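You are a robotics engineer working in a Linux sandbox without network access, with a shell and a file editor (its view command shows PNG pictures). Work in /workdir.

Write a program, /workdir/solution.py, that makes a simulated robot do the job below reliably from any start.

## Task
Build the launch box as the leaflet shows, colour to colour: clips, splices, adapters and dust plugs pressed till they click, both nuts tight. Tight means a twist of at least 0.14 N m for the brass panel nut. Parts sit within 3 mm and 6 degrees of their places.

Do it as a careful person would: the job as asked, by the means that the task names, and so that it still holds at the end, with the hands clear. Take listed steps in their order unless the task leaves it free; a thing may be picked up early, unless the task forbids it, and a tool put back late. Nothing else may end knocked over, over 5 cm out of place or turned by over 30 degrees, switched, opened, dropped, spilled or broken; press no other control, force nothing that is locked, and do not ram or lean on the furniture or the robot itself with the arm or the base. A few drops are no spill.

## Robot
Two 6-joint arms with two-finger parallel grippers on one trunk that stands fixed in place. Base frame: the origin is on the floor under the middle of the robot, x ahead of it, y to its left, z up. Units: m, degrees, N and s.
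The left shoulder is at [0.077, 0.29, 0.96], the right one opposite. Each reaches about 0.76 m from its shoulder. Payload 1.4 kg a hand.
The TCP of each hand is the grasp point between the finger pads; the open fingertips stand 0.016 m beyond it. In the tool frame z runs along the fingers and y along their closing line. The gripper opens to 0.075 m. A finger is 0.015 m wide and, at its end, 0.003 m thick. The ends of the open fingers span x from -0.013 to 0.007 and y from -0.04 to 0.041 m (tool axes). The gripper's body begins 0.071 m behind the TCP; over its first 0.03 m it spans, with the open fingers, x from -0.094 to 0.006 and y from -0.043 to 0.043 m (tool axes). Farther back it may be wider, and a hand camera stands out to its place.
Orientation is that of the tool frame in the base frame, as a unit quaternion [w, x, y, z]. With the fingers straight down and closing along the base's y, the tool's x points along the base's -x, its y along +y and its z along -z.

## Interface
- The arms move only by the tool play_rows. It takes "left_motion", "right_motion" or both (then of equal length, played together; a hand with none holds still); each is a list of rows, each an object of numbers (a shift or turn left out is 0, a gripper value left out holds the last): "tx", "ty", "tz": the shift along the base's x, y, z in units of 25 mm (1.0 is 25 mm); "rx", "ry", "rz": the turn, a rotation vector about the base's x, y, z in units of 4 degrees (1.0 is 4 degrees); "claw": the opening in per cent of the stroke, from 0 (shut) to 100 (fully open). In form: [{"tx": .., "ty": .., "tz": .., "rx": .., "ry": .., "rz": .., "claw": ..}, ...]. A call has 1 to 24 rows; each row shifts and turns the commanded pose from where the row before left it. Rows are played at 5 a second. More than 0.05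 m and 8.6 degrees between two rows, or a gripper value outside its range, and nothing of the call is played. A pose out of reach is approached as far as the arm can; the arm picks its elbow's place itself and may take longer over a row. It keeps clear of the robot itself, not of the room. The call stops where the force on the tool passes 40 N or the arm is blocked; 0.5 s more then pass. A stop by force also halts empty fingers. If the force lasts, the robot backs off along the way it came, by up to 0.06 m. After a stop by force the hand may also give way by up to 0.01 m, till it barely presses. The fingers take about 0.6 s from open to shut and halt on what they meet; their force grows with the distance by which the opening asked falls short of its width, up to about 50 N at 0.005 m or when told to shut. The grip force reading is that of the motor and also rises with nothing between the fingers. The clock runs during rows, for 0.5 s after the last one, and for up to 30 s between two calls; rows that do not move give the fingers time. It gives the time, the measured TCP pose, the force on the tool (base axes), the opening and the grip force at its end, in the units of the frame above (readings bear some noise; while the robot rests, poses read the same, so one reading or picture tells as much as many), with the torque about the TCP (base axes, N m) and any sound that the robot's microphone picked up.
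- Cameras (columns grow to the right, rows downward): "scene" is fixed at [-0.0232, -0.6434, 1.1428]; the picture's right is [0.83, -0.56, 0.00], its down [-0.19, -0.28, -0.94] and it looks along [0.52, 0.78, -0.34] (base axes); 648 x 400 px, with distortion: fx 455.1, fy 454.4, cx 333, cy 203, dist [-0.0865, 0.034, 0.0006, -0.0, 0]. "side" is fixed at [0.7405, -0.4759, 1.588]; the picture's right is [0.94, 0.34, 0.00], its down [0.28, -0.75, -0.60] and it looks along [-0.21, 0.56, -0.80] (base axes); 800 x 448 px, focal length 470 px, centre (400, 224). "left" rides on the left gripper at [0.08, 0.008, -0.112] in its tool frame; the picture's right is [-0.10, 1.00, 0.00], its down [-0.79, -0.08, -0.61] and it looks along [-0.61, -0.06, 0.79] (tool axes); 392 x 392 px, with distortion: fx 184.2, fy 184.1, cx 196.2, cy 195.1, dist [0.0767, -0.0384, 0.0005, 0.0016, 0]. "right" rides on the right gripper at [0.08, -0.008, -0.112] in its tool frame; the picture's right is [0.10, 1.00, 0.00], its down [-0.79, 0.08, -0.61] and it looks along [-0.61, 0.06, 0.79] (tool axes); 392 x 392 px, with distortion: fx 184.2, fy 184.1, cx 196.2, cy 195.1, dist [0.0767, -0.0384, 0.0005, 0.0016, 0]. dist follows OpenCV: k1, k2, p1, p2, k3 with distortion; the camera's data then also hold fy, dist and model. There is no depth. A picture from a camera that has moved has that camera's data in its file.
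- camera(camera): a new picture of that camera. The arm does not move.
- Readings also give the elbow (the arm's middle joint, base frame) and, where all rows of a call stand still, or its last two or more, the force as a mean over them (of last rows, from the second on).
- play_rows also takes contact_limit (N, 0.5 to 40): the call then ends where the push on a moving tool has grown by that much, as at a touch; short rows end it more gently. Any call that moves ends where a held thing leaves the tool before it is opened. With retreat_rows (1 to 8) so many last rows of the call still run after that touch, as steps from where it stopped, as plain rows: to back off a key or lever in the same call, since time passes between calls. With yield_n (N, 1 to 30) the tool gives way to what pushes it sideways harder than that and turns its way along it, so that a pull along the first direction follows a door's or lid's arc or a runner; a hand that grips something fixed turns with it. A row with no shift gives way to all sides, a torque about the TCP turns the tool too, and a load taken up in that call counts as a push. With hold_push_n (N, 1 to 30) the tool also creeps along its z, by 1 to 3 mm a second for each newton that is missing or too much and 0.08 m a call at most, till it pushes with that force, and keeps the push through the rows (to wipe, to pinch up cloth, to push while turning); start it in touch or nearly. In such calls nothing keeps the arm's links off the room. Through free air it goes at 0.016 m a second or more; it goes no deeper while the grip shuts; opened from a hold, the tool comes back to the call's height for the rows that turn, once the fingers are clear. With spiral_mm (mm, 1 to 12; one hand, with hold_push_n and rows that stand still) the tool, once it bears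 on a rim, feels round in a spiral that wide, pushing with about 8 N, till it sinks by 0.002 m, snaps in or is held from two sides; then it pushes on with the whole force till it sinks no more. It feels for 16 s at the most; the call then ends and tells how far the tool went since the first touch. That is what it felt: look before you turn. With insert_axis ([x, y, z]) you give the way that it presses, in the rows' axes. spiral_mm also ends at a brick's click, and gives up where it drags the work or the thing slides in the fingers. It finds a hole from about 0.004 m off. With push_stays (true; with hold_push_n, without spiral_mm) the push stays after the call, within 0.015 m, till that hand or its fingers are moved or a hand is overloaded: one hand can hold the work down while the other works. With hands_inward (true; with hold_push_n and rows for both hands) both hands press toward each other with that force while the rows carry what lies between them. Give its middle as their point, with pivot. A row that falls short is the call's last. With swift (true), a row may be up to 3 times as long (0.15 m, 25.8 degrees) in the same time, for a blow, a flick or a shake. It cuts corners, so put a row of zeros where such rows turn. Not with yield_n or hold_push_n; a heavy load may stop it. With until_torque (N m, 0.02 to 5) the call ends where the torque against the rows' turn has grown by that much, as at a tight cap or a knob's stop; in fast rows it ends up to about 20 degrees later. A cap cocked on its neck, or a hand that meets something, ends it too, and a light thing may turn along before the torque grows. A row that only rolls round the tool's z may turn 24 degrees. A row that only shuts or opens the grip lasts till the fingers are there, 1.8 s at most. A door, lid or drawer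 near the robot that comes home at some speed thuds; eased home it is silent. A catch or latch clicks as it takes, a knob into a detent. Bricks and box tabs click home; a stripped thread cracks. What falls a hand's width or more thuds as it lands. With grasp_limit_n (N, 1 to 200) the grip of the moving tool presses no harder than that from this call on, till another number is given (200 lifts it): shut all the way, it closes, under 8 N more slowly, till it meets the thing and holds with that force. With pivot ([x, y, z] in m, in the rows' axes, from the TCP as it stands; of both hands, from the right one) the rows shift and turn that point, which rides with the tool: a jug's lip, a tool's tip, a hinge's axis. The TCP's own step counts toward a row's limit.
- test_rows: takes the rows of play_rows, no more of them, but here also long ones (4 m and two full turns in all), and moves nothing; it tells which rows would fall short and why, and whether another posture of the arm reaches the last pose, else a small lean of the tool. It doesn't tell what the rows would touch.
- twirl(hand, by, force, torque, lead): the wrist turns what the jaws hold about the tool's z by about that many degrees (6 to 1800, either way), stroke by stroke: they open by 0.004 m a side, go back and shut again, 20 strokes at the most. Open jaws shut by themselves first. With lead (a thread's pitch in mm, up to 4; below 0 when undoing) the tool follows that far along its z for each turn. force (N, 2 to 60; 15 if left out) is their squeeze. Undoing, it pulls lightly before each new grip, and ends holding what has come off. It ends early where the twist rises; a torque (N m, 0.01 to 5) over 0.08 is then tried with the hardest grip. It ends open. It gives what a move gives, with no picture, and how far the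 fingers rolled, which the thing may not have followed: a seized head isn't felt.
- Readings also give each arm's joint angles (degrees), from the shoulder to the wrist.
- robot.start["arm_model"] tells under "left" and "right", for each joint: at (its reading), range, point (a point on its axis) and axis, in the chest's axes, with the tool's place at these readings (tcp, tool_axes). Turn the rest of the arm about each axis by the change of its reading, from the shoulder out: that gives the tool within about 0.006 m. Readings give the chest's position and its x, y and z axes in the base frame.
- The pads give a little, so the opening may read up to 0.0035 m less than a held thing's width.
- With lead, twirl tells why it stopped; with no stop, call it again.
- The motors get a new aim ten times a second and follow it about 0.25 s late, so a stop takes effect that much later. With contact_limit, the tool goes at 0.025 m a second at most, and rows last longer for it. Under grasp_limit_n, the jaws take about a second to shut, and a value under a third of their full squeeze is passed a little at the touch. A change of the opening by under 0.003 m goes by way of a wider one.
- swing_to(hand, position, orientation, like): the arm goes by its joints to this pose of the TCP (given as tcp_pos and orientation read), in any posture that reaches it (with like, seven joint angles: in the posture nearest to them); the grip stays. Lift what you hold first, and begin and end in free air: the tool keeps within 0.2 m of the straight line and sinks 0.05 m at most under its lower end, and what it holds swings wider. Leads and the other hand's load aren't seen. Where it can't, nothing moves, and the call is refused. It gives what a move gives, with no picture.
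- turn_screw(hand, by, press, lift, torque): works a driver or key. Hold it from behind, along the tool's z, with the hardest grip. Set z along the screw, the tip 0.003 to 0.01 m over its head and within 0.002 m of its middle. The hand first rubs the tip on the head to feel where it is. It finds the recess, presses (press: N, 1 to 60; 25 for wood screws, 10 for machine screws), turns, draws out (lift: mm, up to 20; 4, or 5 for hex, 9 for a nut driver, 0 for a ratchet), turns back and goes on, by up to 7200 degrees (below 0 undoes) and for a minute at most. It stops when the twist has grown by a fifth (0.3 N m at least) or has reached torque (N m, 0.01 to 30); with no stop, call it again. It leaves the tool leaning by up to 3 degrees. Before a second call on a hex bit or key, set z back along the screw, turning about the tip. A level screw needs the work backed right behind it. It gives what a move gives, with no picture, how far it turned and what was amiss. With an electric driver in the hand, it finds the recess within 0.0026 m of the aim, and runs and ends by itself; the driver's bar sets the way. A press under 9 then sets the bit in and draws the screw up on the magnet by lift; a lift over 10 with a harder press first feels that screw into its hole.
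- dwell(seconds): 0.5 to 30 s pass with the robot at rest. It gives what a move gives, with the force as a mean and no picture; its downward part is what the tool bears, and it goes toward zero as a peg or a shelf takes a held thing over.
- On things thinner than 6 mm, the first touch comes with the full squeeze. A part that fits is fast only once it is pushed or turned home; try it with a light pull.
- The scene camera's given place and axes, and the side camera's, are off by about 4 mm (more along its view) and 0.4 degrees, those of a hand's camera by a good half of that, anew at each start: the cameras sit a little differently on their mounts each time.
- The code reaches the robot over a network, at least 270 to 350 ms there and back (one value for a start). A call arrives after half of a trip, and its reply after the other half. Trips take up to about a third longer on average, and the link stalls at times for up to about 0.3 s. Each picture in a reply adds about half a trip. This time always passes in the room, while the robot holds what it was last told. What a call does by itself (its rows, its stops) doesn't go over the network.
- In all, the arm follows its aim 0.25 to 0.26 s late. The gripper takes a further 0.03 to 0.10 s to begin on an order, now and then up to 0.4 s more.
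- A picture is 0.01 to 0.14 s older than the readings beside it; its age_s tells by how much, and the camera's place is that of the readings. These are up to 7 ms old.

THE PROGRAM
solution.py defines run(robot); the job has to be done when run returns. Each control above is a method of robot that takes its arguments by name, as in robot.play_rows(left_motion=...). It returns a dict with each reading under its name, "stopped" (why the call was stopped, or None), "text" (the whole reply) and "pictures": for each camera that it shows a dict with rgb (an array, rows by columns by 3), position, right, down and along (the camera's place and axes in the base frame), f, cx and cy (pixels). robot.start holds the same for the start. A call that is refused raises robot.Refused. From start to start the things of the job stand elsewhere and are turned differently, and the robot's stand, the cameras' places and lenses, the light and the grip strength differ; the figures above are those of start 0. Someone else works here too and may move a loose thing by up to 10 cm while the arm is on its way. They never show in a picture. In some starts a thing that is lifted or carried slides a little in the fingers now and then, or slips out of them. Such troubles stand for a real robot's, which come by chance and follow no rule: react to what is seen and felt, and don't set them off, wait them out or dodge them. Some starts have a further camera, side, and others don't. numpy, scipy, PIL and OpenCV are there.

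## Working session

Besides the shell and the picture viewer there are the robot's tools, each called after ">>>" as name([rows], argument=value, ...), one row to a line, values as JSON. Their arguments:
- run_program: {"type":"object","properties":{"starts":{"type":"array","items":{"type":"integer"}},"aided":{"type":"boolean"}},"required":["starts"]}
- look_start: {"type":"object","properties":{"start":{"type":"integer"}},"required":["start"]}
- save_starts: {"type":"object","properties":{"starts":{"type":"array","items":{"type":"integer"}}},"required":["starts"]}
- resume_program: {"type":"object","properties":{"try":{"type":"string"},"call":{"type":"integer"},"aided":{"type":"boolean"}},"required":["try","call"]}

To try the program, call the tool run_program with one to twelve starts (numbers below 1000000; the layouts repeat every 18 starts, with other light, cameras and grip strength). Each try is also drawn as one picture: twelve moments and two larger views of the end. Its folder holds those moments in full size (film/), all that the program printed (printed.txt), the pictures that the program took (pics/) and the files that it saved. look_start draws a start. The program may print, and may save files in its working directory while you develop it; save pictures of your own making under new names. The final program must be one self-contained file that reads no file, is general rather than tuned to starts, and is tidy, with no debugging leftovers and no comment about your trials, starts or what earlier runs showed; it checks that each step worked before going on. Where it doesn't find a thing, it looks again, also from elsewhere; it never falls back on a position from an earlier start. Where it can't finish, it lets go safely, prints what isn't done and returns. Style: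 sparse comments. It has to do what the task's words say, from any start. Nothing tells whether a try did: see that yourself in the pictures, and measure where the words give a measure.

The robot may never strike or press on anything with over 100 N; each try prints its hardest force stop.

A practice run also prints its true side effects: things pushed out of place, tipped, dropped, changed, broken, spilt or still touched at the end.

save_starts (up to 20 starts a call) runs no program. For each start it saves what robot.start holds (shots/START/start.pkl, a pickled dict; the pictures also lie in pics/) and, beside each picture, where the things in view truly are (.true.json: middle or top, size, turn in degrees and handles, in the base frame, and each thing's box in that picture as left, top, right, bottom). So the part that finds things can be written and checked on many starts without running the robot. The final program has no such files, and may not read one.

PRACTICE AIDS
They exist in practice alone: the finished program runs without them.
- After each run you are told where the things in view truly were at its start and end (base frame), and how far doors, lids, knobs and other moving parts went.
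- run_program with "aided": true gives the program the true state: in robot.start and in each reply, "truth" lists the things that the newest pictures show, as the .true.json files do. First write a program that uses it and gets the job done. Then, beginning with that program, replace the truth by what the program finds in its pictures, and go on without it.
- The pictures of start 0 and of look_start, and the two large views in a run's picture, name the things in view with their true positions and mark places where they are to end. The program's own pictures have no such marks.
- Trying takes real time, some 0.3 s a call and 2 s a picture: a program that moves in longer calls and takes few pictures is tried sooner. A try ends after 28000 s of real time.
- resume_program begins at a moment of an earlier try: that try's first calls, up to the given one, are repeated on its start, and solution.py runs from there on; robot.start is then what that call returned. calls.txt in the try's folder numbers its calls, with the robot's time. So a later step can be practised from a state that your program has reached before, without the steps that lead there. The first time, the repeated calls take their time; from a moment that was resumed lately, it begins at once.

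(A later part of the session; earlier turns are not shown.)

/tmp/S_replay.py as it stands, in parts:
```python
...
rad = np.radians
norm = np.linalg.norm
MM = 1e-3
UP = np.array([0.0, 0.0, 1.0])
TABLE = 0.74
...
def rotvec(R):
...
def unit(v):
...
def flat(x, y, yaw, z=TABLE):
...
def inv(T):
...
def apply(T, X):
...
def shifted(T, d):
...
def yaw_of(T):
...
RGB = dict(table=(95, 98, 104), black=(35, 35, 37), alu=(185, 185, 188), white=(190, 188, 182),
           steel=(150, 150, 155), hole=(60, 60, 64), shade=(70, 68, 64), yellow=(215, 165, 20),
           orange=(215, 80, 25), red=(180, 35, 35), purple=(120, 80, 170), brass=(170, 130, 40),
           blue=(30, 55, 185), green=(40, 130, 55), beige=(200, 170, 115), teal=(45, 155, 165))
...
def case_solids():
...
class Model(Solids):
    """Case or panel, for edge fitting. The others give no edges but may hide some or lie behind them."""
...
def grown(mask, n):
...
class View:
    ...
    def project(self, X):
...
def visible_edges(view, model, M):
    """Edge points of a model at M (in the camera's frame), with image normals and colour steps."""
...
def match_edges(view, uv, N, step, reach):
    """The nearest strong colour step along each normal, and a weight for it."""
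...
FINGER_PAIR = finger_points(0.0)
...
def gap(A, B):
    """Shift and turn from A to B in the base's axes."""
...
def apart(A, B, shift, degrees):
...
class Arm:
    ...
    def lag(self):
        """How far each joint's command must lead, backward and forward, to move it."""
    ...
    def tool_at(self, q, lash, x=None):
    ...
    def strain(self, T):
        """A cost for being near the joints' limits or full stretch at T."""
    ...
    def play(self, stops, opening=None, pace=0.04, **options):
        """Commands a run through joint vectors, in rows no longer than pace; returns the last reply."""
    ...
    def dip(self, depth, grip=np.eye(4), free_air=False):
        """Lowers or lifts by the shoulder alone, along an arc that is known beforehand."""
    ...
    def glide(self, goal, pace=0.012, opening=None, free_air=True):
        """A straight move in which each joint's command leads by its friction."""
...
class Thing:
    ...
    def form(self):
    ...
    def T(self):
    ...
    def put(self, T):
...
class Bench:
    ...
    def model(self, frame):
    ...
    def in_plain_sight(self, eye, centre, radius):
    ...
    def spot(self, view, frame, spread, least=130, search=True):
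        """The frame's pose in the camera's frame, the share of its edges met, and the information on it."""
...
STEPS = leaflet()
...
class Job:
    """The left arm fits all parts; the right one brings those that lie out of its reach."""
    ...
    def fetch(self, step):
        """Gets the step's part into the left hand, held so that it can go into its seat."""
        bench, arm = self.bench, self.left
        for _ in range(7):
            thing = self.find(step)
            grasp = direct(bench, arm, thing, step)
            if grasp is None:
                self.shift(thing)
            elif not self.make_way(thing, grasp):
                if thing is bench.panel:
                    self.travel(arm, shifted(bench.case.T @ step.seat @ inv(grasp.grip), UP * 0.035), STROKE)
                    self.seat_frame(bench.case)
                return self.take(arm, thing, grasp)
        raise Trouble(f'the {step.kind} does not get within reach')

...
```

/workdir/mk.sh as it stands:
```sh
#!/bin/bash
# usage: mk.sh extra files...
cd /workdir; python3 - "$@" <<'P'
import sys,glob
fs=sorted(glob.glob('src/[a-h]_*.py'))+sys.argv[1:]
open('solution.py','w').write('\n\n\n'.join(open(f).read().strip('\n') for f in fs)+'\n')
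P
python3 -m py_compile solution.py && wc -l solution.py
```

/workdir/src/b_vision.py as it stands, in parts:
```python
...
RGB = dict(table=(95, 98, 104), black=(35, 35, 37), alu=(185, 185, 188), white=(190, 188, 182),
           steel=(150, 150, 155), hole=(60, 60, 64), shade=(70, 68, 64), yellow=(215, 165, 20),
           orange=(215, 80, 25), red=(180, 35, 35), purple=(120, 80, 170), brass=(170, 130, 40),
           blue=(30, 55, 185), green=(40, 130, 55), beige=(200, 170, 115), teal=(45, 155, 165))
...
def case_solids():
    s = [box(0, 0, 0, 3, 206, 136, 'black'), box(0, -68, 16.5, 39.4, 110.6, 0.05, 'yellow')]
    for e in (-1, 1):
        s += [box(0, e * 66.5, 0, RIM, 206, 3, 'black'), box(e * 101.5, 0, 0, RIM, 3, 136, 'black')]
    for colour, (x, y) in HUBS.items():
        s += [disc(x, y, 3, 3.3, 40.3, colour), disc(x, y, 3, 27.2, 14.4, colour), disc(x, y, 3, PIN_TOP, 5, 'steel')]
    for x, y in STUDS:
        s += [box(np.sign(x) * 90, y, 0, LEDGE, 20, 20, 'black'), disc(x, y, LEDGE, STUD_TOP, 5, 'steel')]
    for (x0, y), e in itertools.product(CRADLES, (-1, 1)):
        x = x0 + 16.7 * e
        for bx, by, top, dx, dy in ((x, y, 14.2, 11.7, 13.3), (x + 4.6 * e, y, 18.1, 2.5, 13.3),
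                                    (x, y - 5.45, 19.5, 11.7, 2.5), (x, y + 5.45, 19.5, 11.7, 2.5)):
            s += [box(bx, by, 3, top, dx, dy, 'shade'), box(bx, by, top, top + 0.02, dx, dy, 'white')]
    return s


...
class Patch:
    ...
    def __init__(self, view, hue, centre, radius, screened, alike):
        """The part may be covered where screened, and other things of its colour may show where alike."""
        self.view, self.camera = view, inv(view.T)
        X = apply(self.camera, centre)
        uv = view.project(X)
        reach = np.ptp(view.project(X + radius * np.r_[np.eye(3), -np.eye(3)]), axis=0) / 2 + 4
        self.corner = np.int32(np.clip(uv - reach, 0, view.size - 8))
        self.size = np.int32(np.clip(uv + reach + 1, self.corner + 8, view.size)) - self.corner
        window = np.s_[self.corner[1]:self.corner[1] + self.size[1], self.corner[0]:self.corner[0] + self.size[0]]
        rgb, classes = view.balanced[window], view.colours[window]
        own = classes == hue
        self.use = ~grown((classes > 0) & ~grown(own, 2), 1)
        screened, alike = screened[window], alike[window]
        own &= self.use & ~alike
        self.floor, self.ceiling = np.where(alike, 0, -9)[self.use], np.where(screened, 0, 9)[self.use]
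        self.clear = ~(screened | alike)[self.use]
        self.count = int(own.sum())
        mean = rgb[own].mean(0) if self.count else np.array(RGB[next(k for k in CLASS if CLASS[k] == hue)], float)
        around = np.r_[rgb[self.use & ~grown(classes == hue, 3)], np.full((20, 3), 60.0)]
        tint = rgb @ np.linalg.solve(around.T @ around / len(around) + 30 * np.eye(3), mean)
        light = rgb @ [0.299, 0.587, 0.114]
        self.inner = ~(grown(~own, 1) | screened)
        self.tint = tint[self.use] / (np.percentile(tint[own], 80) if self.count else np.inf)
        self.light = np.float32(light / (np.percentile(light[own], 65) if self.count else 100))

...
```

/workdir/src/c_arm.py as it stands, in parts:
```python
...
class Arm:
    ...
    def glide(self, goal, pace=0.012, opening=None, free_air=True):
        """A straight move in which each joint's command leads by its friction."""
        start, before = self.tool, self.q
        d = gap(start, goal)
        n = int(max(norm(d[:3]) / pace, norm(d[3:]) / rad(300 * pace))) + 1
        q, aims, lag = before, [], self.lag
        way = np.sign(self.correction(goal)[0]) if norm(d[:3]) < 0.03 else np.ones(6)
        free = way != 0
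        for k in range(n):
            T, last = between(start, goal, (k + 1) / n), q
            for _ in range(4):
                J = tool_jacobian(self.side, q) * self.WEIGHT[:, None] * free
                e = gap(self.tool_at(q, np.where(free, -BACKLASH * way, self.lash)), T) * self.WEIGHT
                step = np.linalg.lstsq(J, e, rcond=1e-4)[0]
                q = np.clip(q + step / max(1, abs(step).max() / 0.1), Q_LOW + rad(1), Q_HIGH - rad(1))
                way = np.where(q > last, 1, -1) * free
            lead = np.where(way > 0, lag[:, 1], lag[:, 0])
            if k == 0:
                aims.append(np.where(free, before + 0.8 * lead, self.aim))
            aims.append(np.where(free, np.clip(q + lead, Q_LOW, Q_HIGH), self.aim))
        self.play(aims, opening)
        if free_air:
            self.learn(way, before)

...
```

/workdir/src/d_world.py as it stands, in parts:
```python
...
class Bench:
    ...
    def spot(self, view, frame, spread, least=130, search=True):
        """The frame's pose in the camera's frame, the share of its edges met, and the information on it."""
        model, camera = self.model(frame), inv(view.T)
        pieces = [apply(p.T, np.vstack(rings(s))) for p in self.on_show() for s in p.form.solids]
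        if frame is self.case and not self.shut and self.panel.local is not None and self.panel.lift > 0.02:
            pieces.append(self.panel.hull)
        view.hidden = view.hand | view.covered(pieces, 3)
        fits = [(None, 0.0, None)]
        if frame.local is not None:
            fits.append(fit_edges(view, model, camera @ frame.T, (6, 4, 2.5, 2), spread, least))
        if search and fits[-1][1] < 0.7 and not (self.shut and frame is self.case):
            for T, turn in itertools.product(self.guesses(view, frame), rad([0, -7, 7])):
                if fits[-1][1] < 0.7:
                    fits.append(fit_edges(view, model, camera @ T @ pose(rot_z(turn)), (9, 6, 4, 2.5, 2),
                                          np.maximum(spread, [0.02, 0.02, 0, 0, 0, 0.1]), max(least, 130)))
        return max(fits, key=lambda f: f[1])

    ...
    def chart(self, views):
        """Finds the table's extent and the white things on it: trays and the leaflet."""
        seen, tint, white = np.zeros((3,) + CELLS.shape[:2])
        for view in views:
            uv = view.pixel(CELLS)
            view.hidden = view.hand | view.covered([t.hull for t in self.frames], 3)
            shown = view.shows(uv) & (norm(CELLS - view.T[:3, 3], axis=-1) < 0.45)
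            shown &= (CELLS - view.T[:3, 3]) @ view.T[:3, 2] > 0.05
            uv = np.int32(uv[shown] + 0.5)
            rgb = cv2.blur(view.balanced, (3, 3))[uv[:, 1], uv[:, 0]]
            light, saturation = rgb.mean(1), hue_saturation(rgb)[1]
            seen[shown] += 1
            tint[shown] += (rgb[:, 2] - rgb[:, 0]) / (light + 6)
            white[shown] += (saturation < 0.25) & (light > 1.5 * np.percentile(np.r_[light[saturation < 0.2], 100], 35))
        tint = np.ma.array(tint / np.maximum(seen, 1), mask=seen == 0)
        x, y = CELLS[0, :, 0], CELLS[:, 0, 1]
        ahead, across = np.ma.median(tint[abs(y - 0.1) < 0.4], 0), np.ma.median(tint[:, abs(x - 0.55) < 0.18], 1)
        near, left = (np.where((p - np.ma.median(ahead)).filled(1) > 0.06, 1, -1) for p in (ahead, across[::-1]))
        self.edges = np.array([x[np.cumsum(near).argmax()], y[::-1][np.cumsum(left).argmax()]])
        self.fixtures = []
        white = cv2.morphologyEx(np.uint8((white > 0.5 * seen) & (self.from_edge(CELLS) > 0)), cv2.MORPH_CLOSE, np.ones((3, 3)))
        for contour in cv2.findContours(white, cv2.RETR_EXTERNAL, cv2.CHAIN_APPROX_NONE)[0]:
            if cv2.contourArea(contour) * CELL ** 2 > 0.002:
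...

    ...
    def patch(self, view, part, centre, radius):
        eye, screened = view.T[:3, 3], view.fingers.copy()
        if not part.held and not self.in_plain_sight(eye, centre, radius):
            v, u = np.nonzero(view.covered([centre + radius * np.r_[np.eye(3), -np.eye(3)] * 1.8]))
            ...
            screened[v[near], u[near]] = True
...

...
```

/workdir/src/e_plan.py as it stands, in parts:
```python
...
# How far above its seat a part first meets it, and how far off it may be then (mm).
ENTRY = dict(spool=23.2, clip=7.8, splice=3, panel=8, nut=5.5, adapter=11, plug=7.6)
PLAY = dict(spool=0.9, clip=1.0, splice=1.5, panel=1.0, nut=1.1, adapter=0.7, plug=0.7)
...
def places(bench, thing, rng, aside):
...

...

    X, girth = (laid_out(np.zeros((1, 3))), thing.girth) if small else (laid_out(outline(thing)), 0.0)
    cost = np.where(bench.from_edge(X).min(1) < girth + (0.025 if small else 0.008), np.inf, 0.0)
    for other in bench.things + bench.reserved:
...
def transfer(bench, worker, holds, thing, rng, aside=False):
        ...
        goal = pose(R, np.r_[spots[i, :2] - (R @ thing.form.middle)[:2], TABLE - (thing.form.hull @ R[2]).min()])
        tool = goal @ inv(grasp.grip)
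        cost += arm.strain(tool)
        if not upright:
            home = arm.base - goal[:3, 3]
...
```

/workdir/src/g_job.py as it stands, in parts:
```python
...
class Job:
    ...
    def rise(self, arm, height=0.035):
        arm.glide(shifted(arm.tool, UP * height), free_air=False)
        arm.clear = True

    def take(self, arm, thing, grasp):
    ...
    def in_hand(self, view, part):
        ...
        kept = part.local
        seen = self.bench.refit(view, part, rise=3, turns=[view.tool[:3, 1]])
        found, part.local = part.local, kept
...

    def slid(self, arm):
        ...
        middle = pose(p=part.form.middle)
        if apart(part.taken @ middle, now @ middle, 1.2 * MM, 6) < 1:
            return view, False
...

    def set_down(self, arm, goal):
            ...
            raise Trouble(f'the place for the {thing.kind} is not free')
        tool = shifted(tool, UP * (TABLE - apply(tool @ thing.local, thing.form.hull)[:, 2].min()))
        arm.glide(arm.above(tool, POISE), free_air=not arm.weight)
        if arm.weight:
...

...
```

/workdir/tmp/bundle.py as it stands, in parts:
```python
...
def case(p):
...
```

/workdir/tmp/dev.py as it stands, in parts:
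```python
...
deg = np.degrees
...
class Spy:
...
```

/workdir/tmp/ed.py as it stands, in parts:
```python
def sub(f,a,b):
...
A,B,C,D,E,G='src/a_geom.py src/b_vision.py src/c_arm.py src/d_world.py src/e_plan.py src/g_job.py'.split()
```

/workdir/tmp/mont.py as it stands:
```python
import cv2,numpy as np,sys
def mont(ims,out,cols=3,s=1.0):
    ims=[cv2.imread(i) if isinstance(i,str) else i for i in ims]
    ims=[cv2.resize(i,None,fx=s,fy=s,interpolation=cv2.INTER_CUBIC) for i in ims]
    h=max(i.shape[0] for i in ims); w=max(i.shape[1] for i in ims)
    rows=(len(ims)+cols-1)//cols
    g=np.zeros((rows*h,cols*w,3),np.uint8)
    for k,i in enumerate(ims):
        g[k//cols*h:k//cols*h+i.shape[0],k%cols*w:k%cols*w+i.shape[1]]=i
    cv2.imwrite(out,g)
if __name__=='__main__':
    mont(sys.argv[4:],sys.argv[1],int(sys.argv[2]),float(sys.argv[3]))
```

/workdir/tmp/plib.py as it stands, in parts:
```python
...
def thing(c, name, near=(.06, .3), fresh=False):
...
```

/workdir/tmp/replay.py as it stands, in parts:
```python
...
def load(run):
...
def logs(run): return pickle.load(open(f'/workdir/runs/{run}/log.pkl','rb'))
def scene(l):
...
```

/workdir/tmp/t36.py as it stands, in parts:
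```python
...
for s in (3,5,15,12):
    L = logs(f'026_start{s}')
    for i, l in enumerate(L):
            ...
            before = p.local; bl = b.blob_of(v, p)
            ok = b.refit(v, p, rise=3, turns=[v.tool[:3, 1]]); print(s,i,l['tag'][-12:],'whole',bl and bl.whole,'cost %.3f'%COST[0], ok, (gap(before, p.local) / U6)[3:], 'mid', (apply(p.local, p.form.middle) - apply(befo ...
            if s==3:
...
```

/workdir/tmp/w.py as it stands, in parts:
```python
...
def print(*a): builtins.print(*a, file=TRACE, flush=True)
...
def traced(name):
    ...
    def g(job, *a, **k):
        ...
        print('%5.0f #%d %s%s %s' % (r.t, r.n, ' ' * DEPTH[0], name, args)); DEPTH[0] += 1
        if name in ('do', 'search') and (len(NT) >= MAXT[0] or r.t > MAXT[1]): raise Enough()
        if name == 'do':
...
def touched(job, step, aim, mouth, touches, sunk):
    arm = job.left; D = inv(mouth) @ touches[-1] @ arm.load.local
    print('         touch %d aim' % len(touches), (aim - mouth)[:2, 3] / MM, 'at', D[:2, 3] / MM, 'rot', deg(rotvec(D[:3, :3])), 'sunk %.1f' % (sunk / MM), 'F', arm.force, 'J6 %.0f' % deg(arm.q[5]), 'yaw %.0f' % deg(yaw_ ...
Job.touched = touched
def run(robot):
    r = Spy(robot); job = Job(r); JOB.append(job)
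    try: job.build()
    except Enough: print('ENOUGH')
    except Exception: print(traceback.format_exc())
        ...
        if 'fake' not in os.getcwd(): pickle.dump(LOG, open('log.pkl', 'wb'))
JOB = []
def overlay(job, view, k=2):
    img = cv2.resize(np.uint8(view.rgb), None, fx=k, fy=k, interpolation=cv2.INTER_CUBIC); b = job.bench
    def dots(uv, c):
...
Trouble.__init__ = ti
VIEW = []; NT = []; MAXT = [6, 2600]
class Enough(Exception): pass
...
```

View /workdir/tmp/a.png

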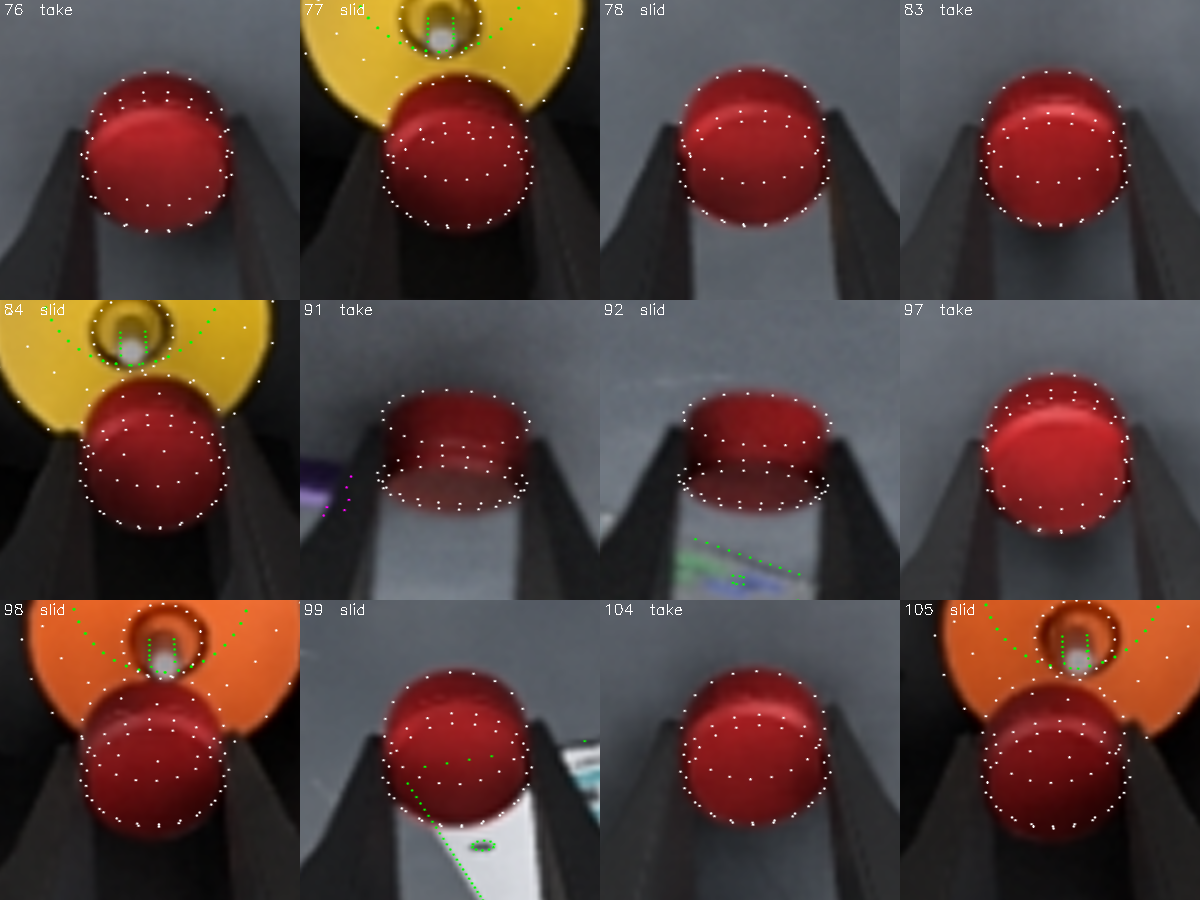

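```bash
cd /workdir && cut -c1-170 runs/026_start12/trace.txt | sed -n 4,52p; sed -n 318,338p runs/026_start12/calls.txt | cut -c1-200; for s in 2 5 8 15; do echo == $s; grep "touch\| fit " runs/026_start$s/trace.txt | cut -c1-130; done
```

```text
  181 #115 bring_case 
  181 #115  locate case/None(534,-52,0.0 y-88 t0)
  186 #117  shift case/None(535,-52,0.0 y-88 t0)
  186 #117   clear place/None(442,415,0.0 y-72 t0) case/None(535,-52,0.0 y-88 t0)
  186 #117   take left case/None(535,-52,0.0 y-88 t0) G(c1.2 p20 o19)
             -> width 2.8 grip [ 0.72 -0.83  2.4   0.02 -0.14 -0.08]
  216 #134   set_down left 
  234 #146  locate case/None(443,416,0.0 y-72 t0)
  259 #167 do yellow spool
  259 #167  inspect spool/3(456,259,9.2 y0 t0)
            -> True spool/3(457,260,0.0 y-2 t0)
  283 #189  take left spool/3(457,260,0.0 y-2 t0) G(c5.9 p0 o72)
            -> width 54.6 grip [ 0.92 -0.3  -0.11  0.01 -0.82 -0.45]
  304 #206  fit yellow spool
         touch 1 aim [0. 0.] at [-0.32  1.56] rot [0.37 0.16 2.58] sunk 7.8 F [1.8 0.7 1. ] J6 1 yaw -86
  321 #218 do orange spool
  321 #218  inspect spool/2(415,155,9.1 y0 t0)
            -> True spool/2(414,153,0.0 y2 t0)
  326 #222  take left spool/2(414,153,0.0 y2 t0) G(c5.5 p0 o72)
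            -> width 54.9 grip [-1.58 -0.29 -0.82 -0.19 -0.31  0.19]
  342 #235  fit orange spool
            weak case 0.61 pic 57
            weak case 0.60 pic 58
            weak case 0.59 pic 59
         touch 1 aim [0. 0.] at [-0.6  -0.76] rot [-1.15 -0.54 -1.38] sunk 7.5 F [-5.3 -1.  -0.6] J6 107 yaw 148
  366 #255 do clip on the yellow spool
  366 #255  inspect clip/1(426,-196,-1.0 y0 t0)
            -> True clip/1(426,-196,0.0 y6 t0)
  376 #260  shift clip/1(426,-196,0.0 y6 t0)
  376 #260   take right clip/1(426,-196,0.0 y6 t0) G(c0.2 p10 o40)
             -> width 22.7 grip [-0.1   0.3  -0.95  0.01  0.29 -0.14]
  400 #280   set_down right 
  412 #288  inspect clip/1(369,42,0.0 y-66 t0)
            -> True clip/1(367,38,0.0 y-1 t0)
  425 #293  take left clip/1(367,38,0.0 y-1 t0) G(c2.8 p0 o40)
            -> width 22.7 grip [-0.52  0.16  0.45  0.26 -0.1   0.06]
  444 #310  fit clip on the yellow spool
Trying again: the clip has moved in the fingers.
Trying again: no way to move the clip.
Trying again: no way to move the clip.
Trying again: no way to move the clip.
Trying again: no way to move the clip.
Trying again: no way to move the clip.
Trying again: no way to move the clip.
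Giving up: no way to move the clip.
Not done: clip on the yellow spool, clip on the orange spool, splice 1, splice 2, panel, nut 1, nut 2, blue adapter, green adapter, beige adapter, teal adapter, blue dust
Trying again: no way to move the clip.
  ! 337 play_rows stopped in row 2 (left hand): the force on the tool passed its limit at 40 N (the readings are from after the stop); the commanded pose is now the measu
  ! 338 swing_to None ['stops so far: 1, the hardest at 40 N']
318 457.1 s dwell
319 457.4 s camera
320 458.7 s play_rows
321 460.4 s play_rows
322 462.1 s play_rows
323 463.7 s play_rows
324 465.6 s play_rows
325 467.3 s play_rows
326 469.2 s play_rows
327 470.8 s play_rows
328 472.5 s play_rows
329 474.1 s play_rows
330 475.8 s play_rows
331 477.6 s play_rows
332 479.3 s play_rows
333 481.2 s play_rows
334 482.9 s play_rows
335 484.5 s play_rows
336 486.2 s play_rows
337 487.4 s play_rows
338 488.4 s swing_to
== 2
  393 #305  fit yellow spool
         touch 1 aim [0. 0.] at [-0.39  0.02] rot [-0.44  0.24 -3.27] sunk 7.9 F [-1.5 -1.6  0.7] J6 77 yaw 27
  457 #362  fit orange spool
         touch 1 aim [0. 0.] at [-0.79  0.98] rot [-0.49  0.3  -1.49] sunk 6.6 F [-3.5 -1.7  1.3] J6 79 yaw 39
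  497 #390  fit clip on the yellow spool
  545 #426  fit clip on the yellow spool
  617 #488  fit clip on the yellow spool
         touch 1 aim [0. 0.] at [-1.16  0.76] rot [-0.55 -1.4  -0.71] sunk 7.1 F [ 0.1 -1.5  1. ] J6 79 yaw 25
  708 #572  fit clip on the orange spool
  778 #625  fit clip on the orange spool
== 5
  418 #290  fit yellow spool
         touch 1 aim [0. 0.] at [-0.26  0.53] rot [0.15 0.14 3.82] sunk 7.1 F [-5.1  0.6  0.6] J6 -61 yaw 143
  485 #344  fit orange spool
         touch 1 aim [0. 0.] at [-1.26  0.05] rot [ 0.25  0.1  -0.92] sunk 7.3 F [0.4 0.1 1.5] J6 55 yaw 29
  556 #404  fit clip on the yellow spool
  608 #439  fit clip on the yellow spool
         touch 1 aim [0. 0.] at [-0.58 -0.54] rot [-0.69 -0.7  -1.36] sunk 6.6 F [-3.5 -0.1  2.1] J6 82 yaw -13
  662 #481  fit clip on the orange spool
  745 #548  fit clip on the orange spool
  812 #603  fit clip on the orange spool
  877 #654  fit clip on the orange spool
  944 #709  fit clip on the orange spool
== 8
  364 #261  fit yellow spool
         touch 1 aim [0. 0.] at [-0.35 -0.85] rot [-0.57  0.12  2.98] sunk 3.3 F [-1.5 -1.3  0.7] J6 -107 yaw 34
  418 #306  fit orange spool
         touch 1 aim [0. 0.] at [-0.64  0.22] rot [ 0.25  0.5  -8.28] sunk 7.3 F [-2.9  1.3  1.7] J6 14 yaw -106
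  480 #356  fit clip on the yellow spool
  528 #390  fit clip on the yellow spool
  571 #421  fit clip on the yellow spool
         touch 1 aim [0. 0.] at [-1.32  0.62] rot [0.   0.26 2.18] sunk 2.7 F [-1.3 -0.7  3.8] J6 -73 yaw -0
  621 #461  fit clip on the orange spool
  676 #502  fit clip on the orange spool
  720 #531  fit clip on the orange spool
  779 #575  fit clip on the orange spool
== 15
  416 #293  fit yellow spool
         touch 1 aim [0. 0.] at [1.37 0.68] rot [ 0.03 -1.28 -7.07] sunk -2.7 F [-5.2  0.9  4.3] J6 -7 yaw -93
         touch 2 aim [0. 0.] at [1.3  0.59] rot [ 0.12 -1.35 -7.08] sunk -2.8 F [-3.5  0.3  5. ] J6 -7 yaw -93
         touch 3 aim [ 0.   -0.25] at [1.21 0.57] rot [ 0.03 -1.33 -7.07] sunk -2.7 F [-1.6  0.4  4.2] J6 -7 yaw -93
         touch 4 aim [ 0.   -0.25] at [2.07 0.55] rot [ 0.01 -1.42 -7.23] sunk -2.6 F [-8.6 -0.6  3.9] J6 -7 yaw -93
         touch 5 aim [ 0.   -0.25] at [2.54 0.65] rot [-0.38 -0.92  8.94] sunk -2.7 F [-9.6 -2.7  4.1] J6 -21 yaw -77
         touch 6 aim [ 0.   -0.25] at [0.16 3.3 ] rot [-0.36 -0.84  4.93] sunk -2.4 F [-5.7 -1.3  4.1] J6 -17 yaw -81
         touch 7 aim [ 0.   -0.25] at [0.23 3.2 ] rot [ 0.64 -0.48  6.68] sunk -2.4 F [-8.3 -0.9  4.7] J6 -19 yaw -79
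         touch 8 aim [ 0.   -0.25] at [0.85 2.09] rot [ 0.86 -0.56  4.8 ] sunk -2.4 F [-3.8 -0.6  4.7] J6 -18 yaw -81
         touch 9 aim [ 0.   -0.25] at [-1.18 -0.54] rot [ 0.75  0.18 -0.93] sunk 5.5 F [1.5 0.1 0.5] J6 -13 yaw -87
  563 #423  fit orange spool
         touch 1 aim [0. 0.] at [1.18 0.91] rot [ 0.41 -0.42 -1.65] sunk -3.3 F [-4.7  1.   4.1] J6 -20 yaw -91
         touch 2 aim [0. 0.] at [1.49 1.76] rot [ 0.27 -0.4   1.34] sunk -3.2 F [-7.4  1.2  4.1] J6 -23 yaw -88
         touch 3 aim [0. 0.] at [1.37 1.54] rot [ 0.2  -0.5   0.11] sunk -3.2 F [ 2.2 -1.3  3.1] J6 -22 yaw -89
         touch 4 aim [0. 0.] at [0.71 2.02] rot [ 0.33 -0.64 -0.04] sunk -3.4 F [-8.   1.   3.3] J6 -22 yaw -89
         touch 5 aim [0. 0.] at [1.4  0.31] rot [ 0.35 -0.59 -1.91] sunk -3.2 F [-9.8  1.8  3.2] J6 -20 yaw -91
         touch 6 aim [ 0.   -0.25] at [ 2.54 -0.57] rot [ 0.19 -0.3  -1.75] sunk -3.1 F [-8.9  1.2  2.2] J6 -21 yaw -91
         touch 7 aim [ 0.   -0.25] at [1.63 0.16] rot [ 0.34 -0.35 -1.84] sunk -3.1 F [-6.8  0.9  4.4] J6 -20 yaw -91
         touch 8 aim [ 0.   -0.25] at [-1.04 -1.63] rot [-0.24  0.26 -4.25] sunk 5.8 F [-8.5  2.4 -0.1] J6 -18 yaw -93
  665 #513  fit clip on the yellow spool
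  721 #551  fit clip on the yellow spool
  787 #601  fit clip on the yellow spool
         touch 1 aim [0. 0.] at [-0.09  0.33] rot [0.73 0.4  1.53] sunk 7.7 F [-4.4 -0.3  1.9] J6 -76 yaw -19
  881 #672  fit clip on the orange spool
  970 #744  fit clip on the orange spool
 1012 #771  fit clip on the orange spool
 1086 #829  fit clip on the orange spool
```

```bash
cd /workdir/tmp && cat > t37.py <<'E'
from replay import *
from mont import mont
ims=[]
def diag(b,v,frame,k=2):
    M,sc,_=b.spot(v,frame,[5*MM,5*MM,1.5*MM,rad(.4),rad(.4),rad(2)],least=60)
    P,N,step=visible_edges(v,b.model(frame),M); uv=v.project(apply(M,P)); f,w=match_edges(v,uv,N,step,2); r=((uv-f)*N).sum(1)
    img=cv2.resize(np.uint8(255*(v.rgb/255)**.6),None,fx=k,fy=k,interpolation=cv2.INTER_CUBIC)
    for (x,y),ww,rr in zip((uv+.5)*k-.5,w,r): cv2.circle(img,(int(x*16),int(y*16)),18,(255,0,0) if ww==0 else (0,255,0) if abs(rr)<.6 else (255,255,0),-1,cv2.LINE_AA,4)
    return img[...,::-1].copy(),sc,len(P)
if __name__=='__main__':
  for a in sys.argv[1:]:
    run,i=a.split(':'); l=logs(run)[int(i)]; b,v,arm=scene(l); fr=b.panel if any(s[0]=='panel' for s in l.get('spot',[])) else b.case
    im,sc,n=diag(b,v,fr); im=im[:600].copy(); cv2.putText(im,f"{a} {sc:.2f} {n}",(3,14),0,.5,(255,255,255),1); ims.append(im)
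  mont(ims,'/workdir/tmp/a.png',2)
E
python3 t37.py 026_start8:106 026_start8:120 026_start12:58 026_start8:62
```

```text
(no output)
```

View /workdir/tmp/a.png

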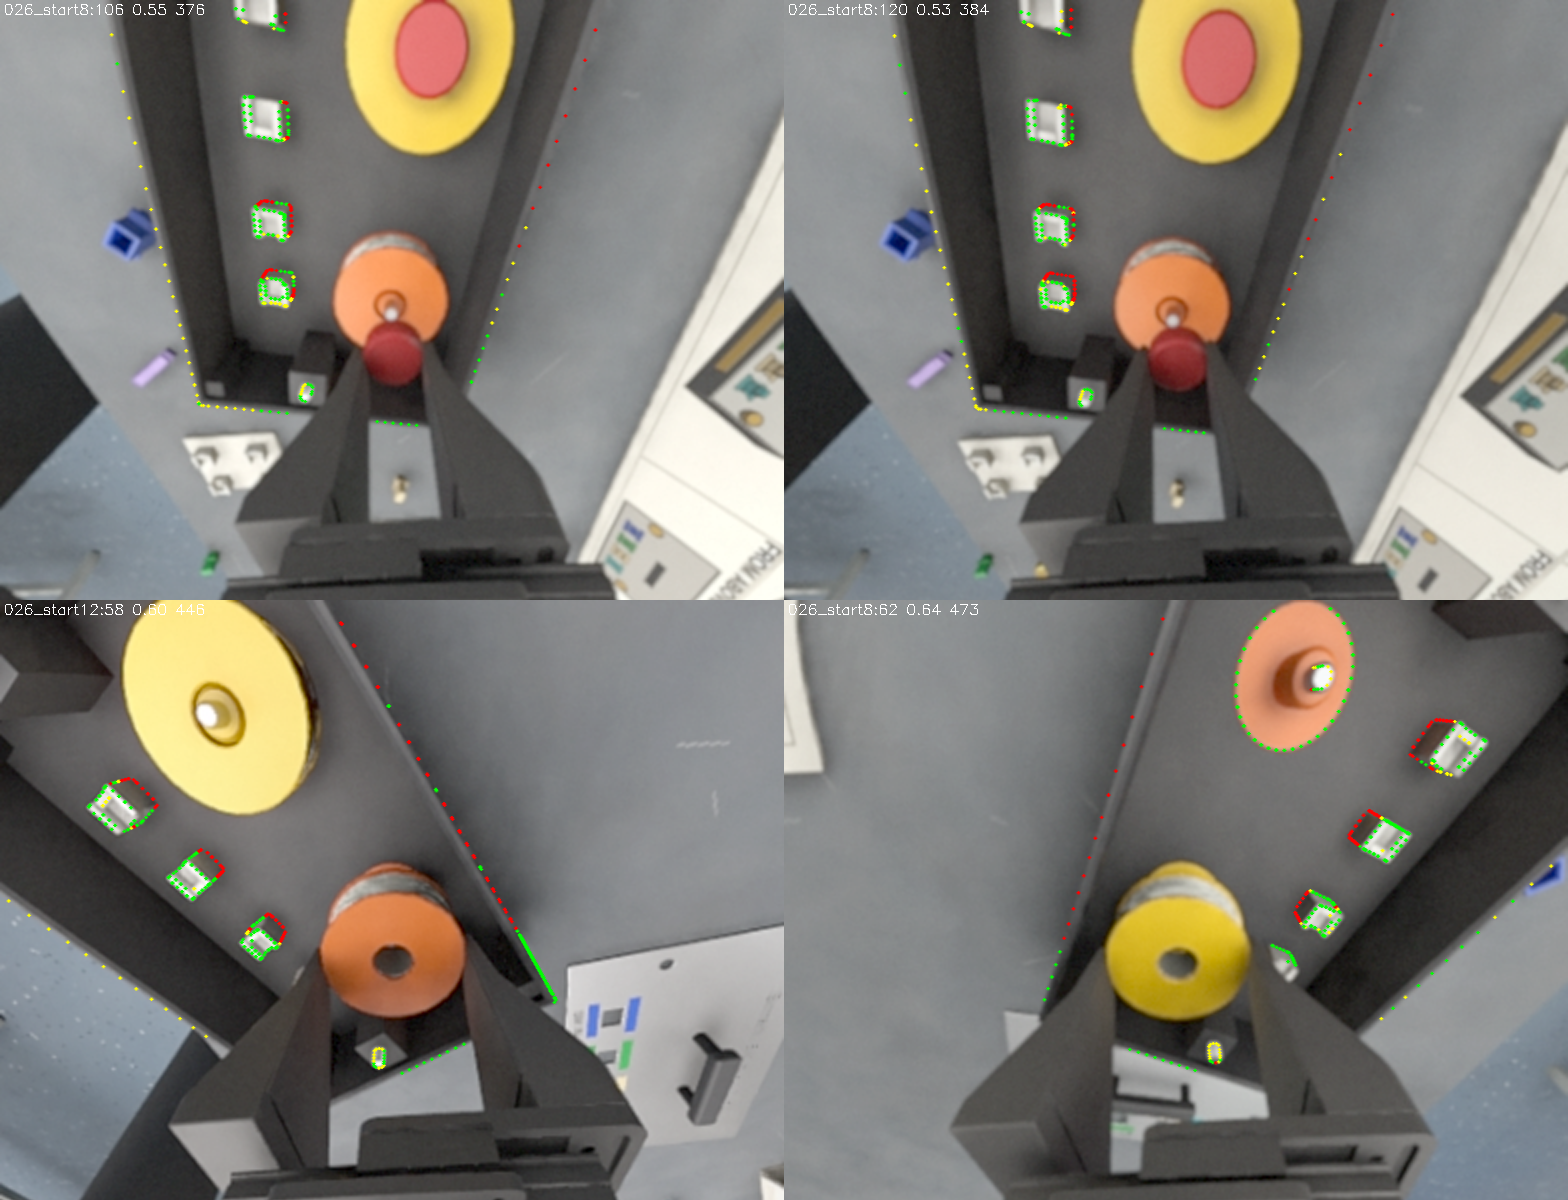

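```bash
cd /workdir/tmp && cat > t38.py <<'E'
from replay import *
rng=np.random.default_rng(0)
old=S.CASE
S.RGB['shade']=S.RGB['black']; new=Model(case_solids())
res=[]
for s in (2,3,5,8,12,15):
    L=logs(f'026_start{s}')
    for i,l in enumerate(L):
        if l['tag'].endswith(('seat_frame','slid')) and l.get('spot') and i%2==0:
            b,v,arm=scene(l); M0=l['spot'][0][1]; row=[]
            for model in (old,new):
                b.case.own_form=model; b.case.put(v.T@M0)
                sp=[5*MM,5*MM,1.5*MM,rad(.4),rad(.4),rad(2)]
                M,sc,_=b.spot(v,b.case,sp,60,False); wrong=0
                for k in range(5):
                    d=rng.normal(0,10*MM,2); b.case.put(v.T@M0@flat(*d,rng.normal(0,.05),0))
                    M2,s2,_=b.spot(v,b.case,sp,60,False)
                    if apart(inv(M)@M2,np.eye(4),1.5*MM,1.5)>1: wrong=max(wrong,s2)
                row+=[sc,wrong]
            row.append(norm((inv(M0)@M@np.r_[.046,.024,.03,1]-np.r_[.046,.024,.03,1]))/MM); res.append(row)
res=np.array(res); print(len(res)); print(np.percentile(res,[0,5,25,50,75,95,100],axis=0))
E
time python3 t38.py
```

```text
35
[[0.53 0.12 0.72 0.16 0.01]
 [0.58 0.18 0.76 0.18 0.01]
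 [0.77 0.25 0.85 0.25 0.02]
 [0.8  0.3  0.89 0.33 0.04]
 [0.86 0.41 0.91 0.47 0.08]
 [0.93 0.63 0.96 0.71 0.69]
 [0.95 0.72 0.97 0.76 1.63]]
real	0m28.246s
user	0m36.630s
sys	0m0.219s
```

```bash
cd /workdir/tmp && cat ed.py && python3 - <<'E'
from ed import *
sub(B,"steel=(150, 150, 155), hole=(60, 60, 64), shade=(70, 68, 64), yellow=(215, 165, 20),\n           orange=(215, 80, 25), red","steel=(150, 150, 155), hole=(60, 60, 64), yellow=(215, 165, 20), orange=(215, 80, 25),\n           red")
sub(B,"top, dx, dy, 'shade')","top, dx, dy, 'black')")
sub(B,"self.use = ~grown((classes > 0) & ~grown(own, 2), 1)","self.use = ~grown(cv2.erode(np.uint8((classes > 0) & ~own), np.ones((3, 3))), 3)")
sub(D,"if search and fits[-1][1] < 0.7 and","if search and fits[-1][1] < 0.75 and")
sub(D,"                if fits[-1][1] < 0.7:","                if fits[-1][1] < 0.75:")
sub(D,"self.edges = np.array([x[np.cumsum(near).argmax()], y[::-1][np.cumsum(left).argmax()]])","self.edges = np.array([x[np.cumsum(near).argmax()], y[::-1][np.cumsum(left).argmax()]])")
sub(E,"ENTRY = dict(spool=23.2,","ENTRY = dict(spool=26.2,")
sub(E,"girth + (0.025 if small else 0.008)","girth + (0.035 if small else 0.012)")
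sub(E,"""        tool = goal @ inv(grasp.grip)
        cost += arm.strain(tool)
""","""        drop = max(0.0, TABLE + 0.6 * MM - apply(goal @ inv(grasp.grip), FINGER_PAIR)[:, 2].min())
        goal = shifted(goal, UP * drop)
        tool = goal @ inv(grasp.grip)
        cost += arm.strain(tool) + drop / MM
""")
sub(G,"        tool = shifted(tool, UP * (TABLE - apply(tool @ thing.local, thing.form.hull)[:, 2].min()))\n",
"        tool = shifted(tool, UP * (TABLE - apply(tool, np.r_[apply(thing.local, thing.form.hull), FINGER_PAIR])[:, 2].min()))\n")
sub(G,"turns=[view.tool[:3, 1]])","turns=[] if part.form.lathed else [view.tool[:3, 1]])")
sub(G,"now @ middle, 1.2 * MM, 6) < 1","now @ middle, 1.6 * MM, 7) < 1")
sub(G,"""        arm.glide(shifted(arm.tool, UP * height), free_air=False)
        arm.clear = True
""","""        goal = shifted(arm.tool, UP * min(height, TABLE + 0.13 - arm.tool[2, 3]))
        if goal[2, 3] - arm.tool[2, 3] > 5 * MM:
            arm.glide(goal, free_air=False)
        if goal[2, 3] - arm.tool[2, 3] > 0.012:
            arm.dip(arm.tool[2, 3] - goal[2, 3])
        arm.clear = True
""")
sub(C,"""            lead = np.where(way > 0, lag[:, 1], lag[:, 0])
""","""            if norm(gap(self.tool_at(q, 0), T) * self.WEIGHT) > 6:
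                break
            lead = np.where(way > 0, lag[:, 1], lag[:, 0])
""")
sub(C,'''"""A straight move in which each joint's command leads by its friction."""''','''"""A straight move, as far as the arm reaches, in which each joint's command leads by its friction."""''')
sub(C,"""        self.play(aims, opening)
""","""        self.play(aims or [self.aim], opening)
""")
sub('w.py',"""    r = Spy(robot); job = Job(r); JOB.append(job)
""","""    r = Spy(robot); job = Job(r); JOB.append(job)
    if PLAN: STEPS[:] = PLAN(int(abs(robot.start['left_tcp_pos'][0]) * 1e4))
""")
sub('w.py',"JOB = []\n","JOB = []\nPLAN = None\n")
sub('w.py',"""    print('         touch %d aim' % len(touches), (aim - mouth)[:2, 3] / MM, 'at', D[:2, 3] / MM, 'rot', deg(rotvec(D[:3, :3])),""",
"""    R = touches[-1][:3, :3].T; off = R @ (touches[-1] @ arm.load.local - mouth)[:3, 3] / MM; rd = touches[-1][:3, :3].T @ getattr(job.bench, step.frame).T[:3, :3].T @ unit((arm.tool[:3, 3] - arm.base) * [1, 1, 0])
    print('         touch %d aim' % len(touches), (R @ (aim - mouth)[:3, 3] / MM)[:2], 'at', off[:2], 'out', rd[:2], 'rot', deg(rotvec(D[:3, :3])),""")
sub('w.py',"""'J6 %.0f' % deg(arm.q[5]), 'yaw %.0f' % deg(yaw_of(touches[-1])))""","""'J6 %.0f' % deg(arm.q[5]))""")
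E
cat > plan.py <<'E'
_all = list(STEPS)
def PLAN(k): return _all[4:9] if k % 2 else _all[6:7] + _all[9:]
E
python3 t36.py | grep -c . ; sed -i 's/turns=\[v.tool\[:3, 1\]\])/turns=[])/' t36.py; python3 t36.py | awk '{print $1,$2,$5,$9,$(NF-3),$(NF-2),$(NF-1),$NF}' | sed -n '8,30p;44,56p'
```

```text
def sub(f,a,b):
    f='/workdir/'+f; s=open(f).read(); assert s.count(a)==1,(f,s.count(a),a); open(f,'w').write(s.replace(a,b))
def cut(f,a,b,new):
    "replace from the start of a up to (not including) b"
    f='/workdir/'+f; s=open(f).read(); assert s.count(a)==1,(f,s.count(a),a); i=s.index(a); j=s.index(b,i+len(a)) if b else len(s); open(f,'w').write(s[:i]+new+s[j:])
A,B,C,D,E,G='src/a_geom.py src/b_vision.py src/c_arm.py src/d_world.py src/e_plan.py src/g_job.py'.split()
68
3 97 take 0.010 mid [0. 0. 0.]
3 98 slid 0.019 [ 0.03 -0.04 0.12]
3 99 slid 0.023 mid [-0.44 -0.39 -0.81]
3 104 take 0.017 mid [0.01 0.02 0.06]
3 105 slid 0.023 mid [-0. -0.01 -0.02]
3 106 slid 0.010 mid [-0.38 -0.18 -2.05]
3 111 take 0.014 mid [0.01 0.04 0.07]
3 112 slid 0.022 [ 0.01 -0.02 0.03]
3 113 slid 0.010 mid [-0.36 0.02 -1.64]
3 118 take 0.016 [ 0.02 -0.01 0.09]
3 119 slid 0.021 [-0. 0.04 -0. ]
3 120 slid 0.011 mid [-0.37 -0.15 -1.99]
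3 125 take 0.013 mid [-0. -0. 0.]
3 126 slid 0.020 mid [-0. 0. 0.]
3 127 slid 0.008 mid [-0.35 -0.37 -1.83]
5 84 take 0.017 mid [-0. -0.43 -0.33]
5 85 slid 0.022 [ 0.03 -0.18 0.04]
5 86 slid 0.027 [-0.03 0.36 -0. ]
5 91 take 0.020 mid [0. 0.01 0.02]
5 92 slid 0.018 mid [-0.03 -0.17 -0.27]
5 99 take 0.032 [ 0.05 -0.08 0.25]
5 100 slid 0.013 [ 0.14 -0.59 0.39]
5 101 slid 0.019 mid [-0.27 0.37 -1.96]
15 97 slid 0.010 [-0.03 -0.01 -0.2 ]
15 98 slid 0.018 mid [0.01 0.07 0.18]
15 103 take 0.017 [ 0. -0. 0.]
15 104 slid 0.013 mid [-0.01 -0.02 -0.04]
15 105 slid 0.021 [ 0.03 -0.08 0.25]
15 110 take 0.012 mid [0. 0.01 0.03]
15 111 slid 0.012 mid [-0.02 0.03 -0.09]
15 118 take 0.153 mid [-2.02 -1.55 -3.33]
15 119 slid 0.067 [ 0.73 -0.92 1.13]
15 124 take 0.017 mid [0.01 0.01 0.07]
15 125 slid 0.013 [-0.05 -0.1 -0.3 ]
15 126 slid 0.015 mid [-0.07 -0. -0.56]
15 131 take 0.016 mid [0.04 0.35 0.28]Traceback (most recent call last):
  File "<stdin>", line 39, in <module>
  File "/workdir/tmp/ed.py", line 2, in sub
    f='/workdir/'+f; s=open(f).read(); assert s.count(a)==1,(f,s.count(a),a); open(f,'w').write(s.replace(a,b))
                       ~~~~^^^
FileNotFoundError: [Errno 2] No such file or directory: '/workdir/w.py'
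```

```bash
cd /workdir/tmp && python3 - <<'E'
from ed import *
W='tmp/w.py'
sub(W,"""    r = Spy(robot); job = Job(r); JOB.append(job)
""","""    r = Spy(robot); job = Job(r); JOB.append(job)
    if PLAN: STEPS[:] = PLAN(int(abs(robot.start['left_tcp_pos'][0]) * 1e4))
""")
sub(W,"JOB = []\n","JOB = []\nPLAN = None\n")
sub(W,"""    print('         touch %d aim' % len(touches), (aim - mouth)[:2, 3] / MM, 'at', D[:2, 3] / MM, 'rot', deg(rotvec(D[:3, :3])),""",
"""    R = touches[-1][:3, :3].T; off = R @ (touches[-1] @ arm.load.local - mouth)[:3, 3] / MM; rd = touches[-1][:3, :3].T @ getattr(job.bench, step.frame).T[:3, :3].T @ unit((arm.tool[:3, 3] - arm.base) * [1, 1, 0])
    print('         touch %d aim' % len(touches), (R @ (aim - mouth)[:3, 3] / MM)[:2], 'at', off[:2], 'out', rd[:2], 'rot', deg(rotvec(D[:3, :3])),""")
sub(W,"""'J6 %.0f' % deg(arm.q[5]), 'yaw %.0f' % deg(yaw_of(touches[-1])))""","""'J6 %.0f' % deg(arm.q[5]))""")
E
grep -n "STEPS" ../src/*.py | cut -c1-140; grep -n "118\b" ../runs/026_start15/trace.txt | head -2; cut -c1-140 ../runs/026_start15/trace.txt | sed -n 72,84p; cat > t39.py <<'E'
from replay import *
from mont import mont
ims=[]
for a in sys.argv[3:]:
    run,ii=a.split(':'); L=logs(run)
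    for i in ii.split(','):
        l=L[int(i)]; b,v,arm=scene(l); k=int(sys.argv[2]); im=overlay(b,v,k); im=im[:300*k] if k<3 else im[110*k:230*k,136*k:256*k]; im=im.copy(); cv2.putText(im,f"{run[3:]}:{i} {l['tag']}",(3,14),0,.5,(255,255,255),1); ims.append(im)
mont(ims,'/workdir/tmp/a.png',int(sys.argv[1]))
E
python3 t39.py 3 3 026_start15:114,115,116,117,118,119
```

```text
../src/e_plan.py:102:STEPS = leaflet()
../src/e_plan.py:103:PANEL_STEP = next(s for s in STEPS if s.kind == 'panel')
../src/e_plan.py:245:        seats = np.array([s.seat[:3, 3] for s in STEPS])
../src/g_job.py:303:        seats = apply(self.bench.case.T, [s.seat[:3, 3] for s in STEPS])
../src/g_job.py:530:        todo = list(STEPS)
9:              -> True splice/7(398,302,0.0 y118 t0)
10:  270 #181    shift splice/7(398,302,0.0 y118 t0)
  787 #601  fit clip on the yellow spool
         touch 1 aim [0. 0.] at [-0.09  0.33] rot [0.73 0.4  1.53] sunk 7.7 F [-4.4 -0.3  1.9] J6 -76 yaw -19
  ! 614 play_rows None ['heard: snap']
  811 #618 do clip on the orange spool
  811 #618  inspect clip/1(626,211,0.6 y0 t0)
            -> True clip/1(626,212,0.0 y5 t0)
  826 #631  shift clip/1(626,212,0.0 y5 t0)
  826 #631   take left clip/1(626,212,0.0 y5 t0) G(c1.0 p28 o40)
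             -> width 22.9 grip [0.2  0.16 0.17 0.33 0.16 0.08]
  847 #649   set_down left 
  860 #657  inspect clip/1(402,499,0.0 y35 t0)
            -> True clip/1(402,502,0.0 y-2 t0)
  866 #661  take left clip/1(402,502,0.0 y-2 t0) G(c3.2 p0 o40)
```

View /workdir/tmp/a.png

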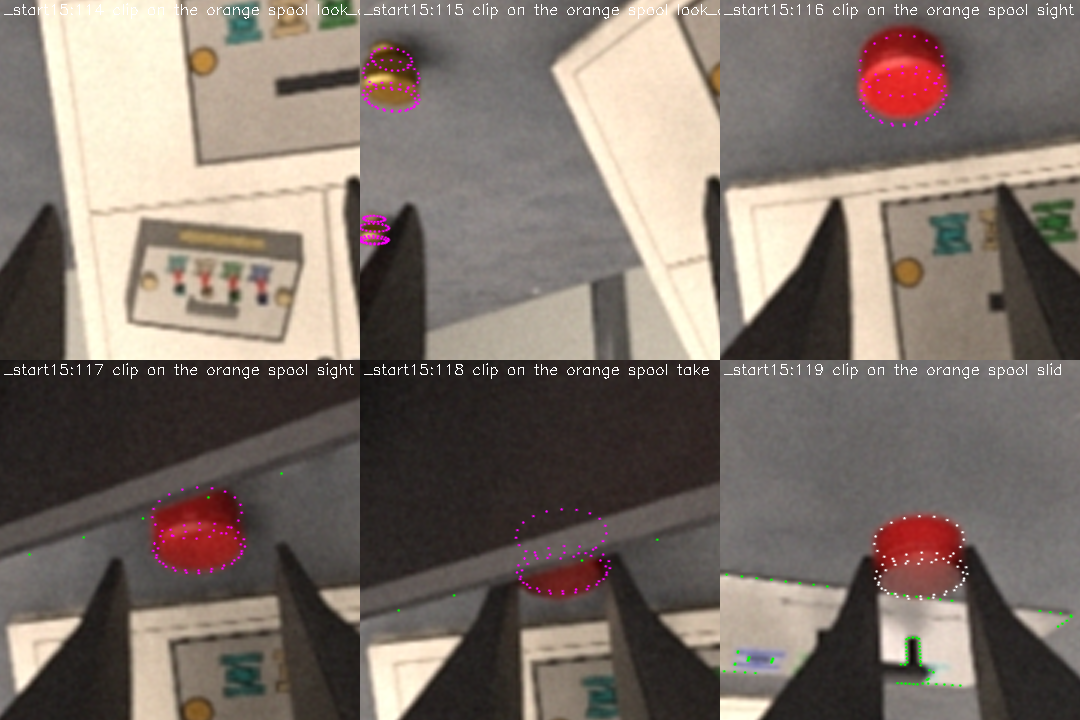

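```bash
cd /workdir/tmp && python3 - <<'E'
from ed import *
sub(D,"if not part.held and not self.in_plain_sight(eye, centre, radius):","if not self.in_plain_sight(eye, centre, radius):")
sub('tmp/w.py',"MAXT = [6, 2600]","MAXT = [8, 1500]")
sub('tmp/w.py',"if name in ('do', 'search') and (len(NT) >= MAXT[0] or r.t > MAXT[1]): raise Enough()","if name in ('do', 'search', 'set_down', 'shift') and (len(NT) >= MAXT[0] or r.t > MAXT[1]): raise Enough()")
E
cd .. && ./mk.sh tmp/dev.py tmp/w.py tmp/plan.py && export OMP_NUM_THREADS=1 OPENBLAS_NUM_THREADS=1 && (timeout 500 python3 tmp/fake.py 3 > /tmp/f.txt 2>&1; tail -3 /tmp/f.txt; grep -i "trying\|giving\|Traceback" /tmp/fake3/trace.txt | head)
```

```text
2377 solution.py
   [fake] 1054 fitted teal plug
troubles 2 last teal dust plug
FAKE 3 sim 1063 real 45 pics 196 fitted 9 tight [False, False] hits []
grep: /tmp/fake3/trace.txt: No such file or directory
```

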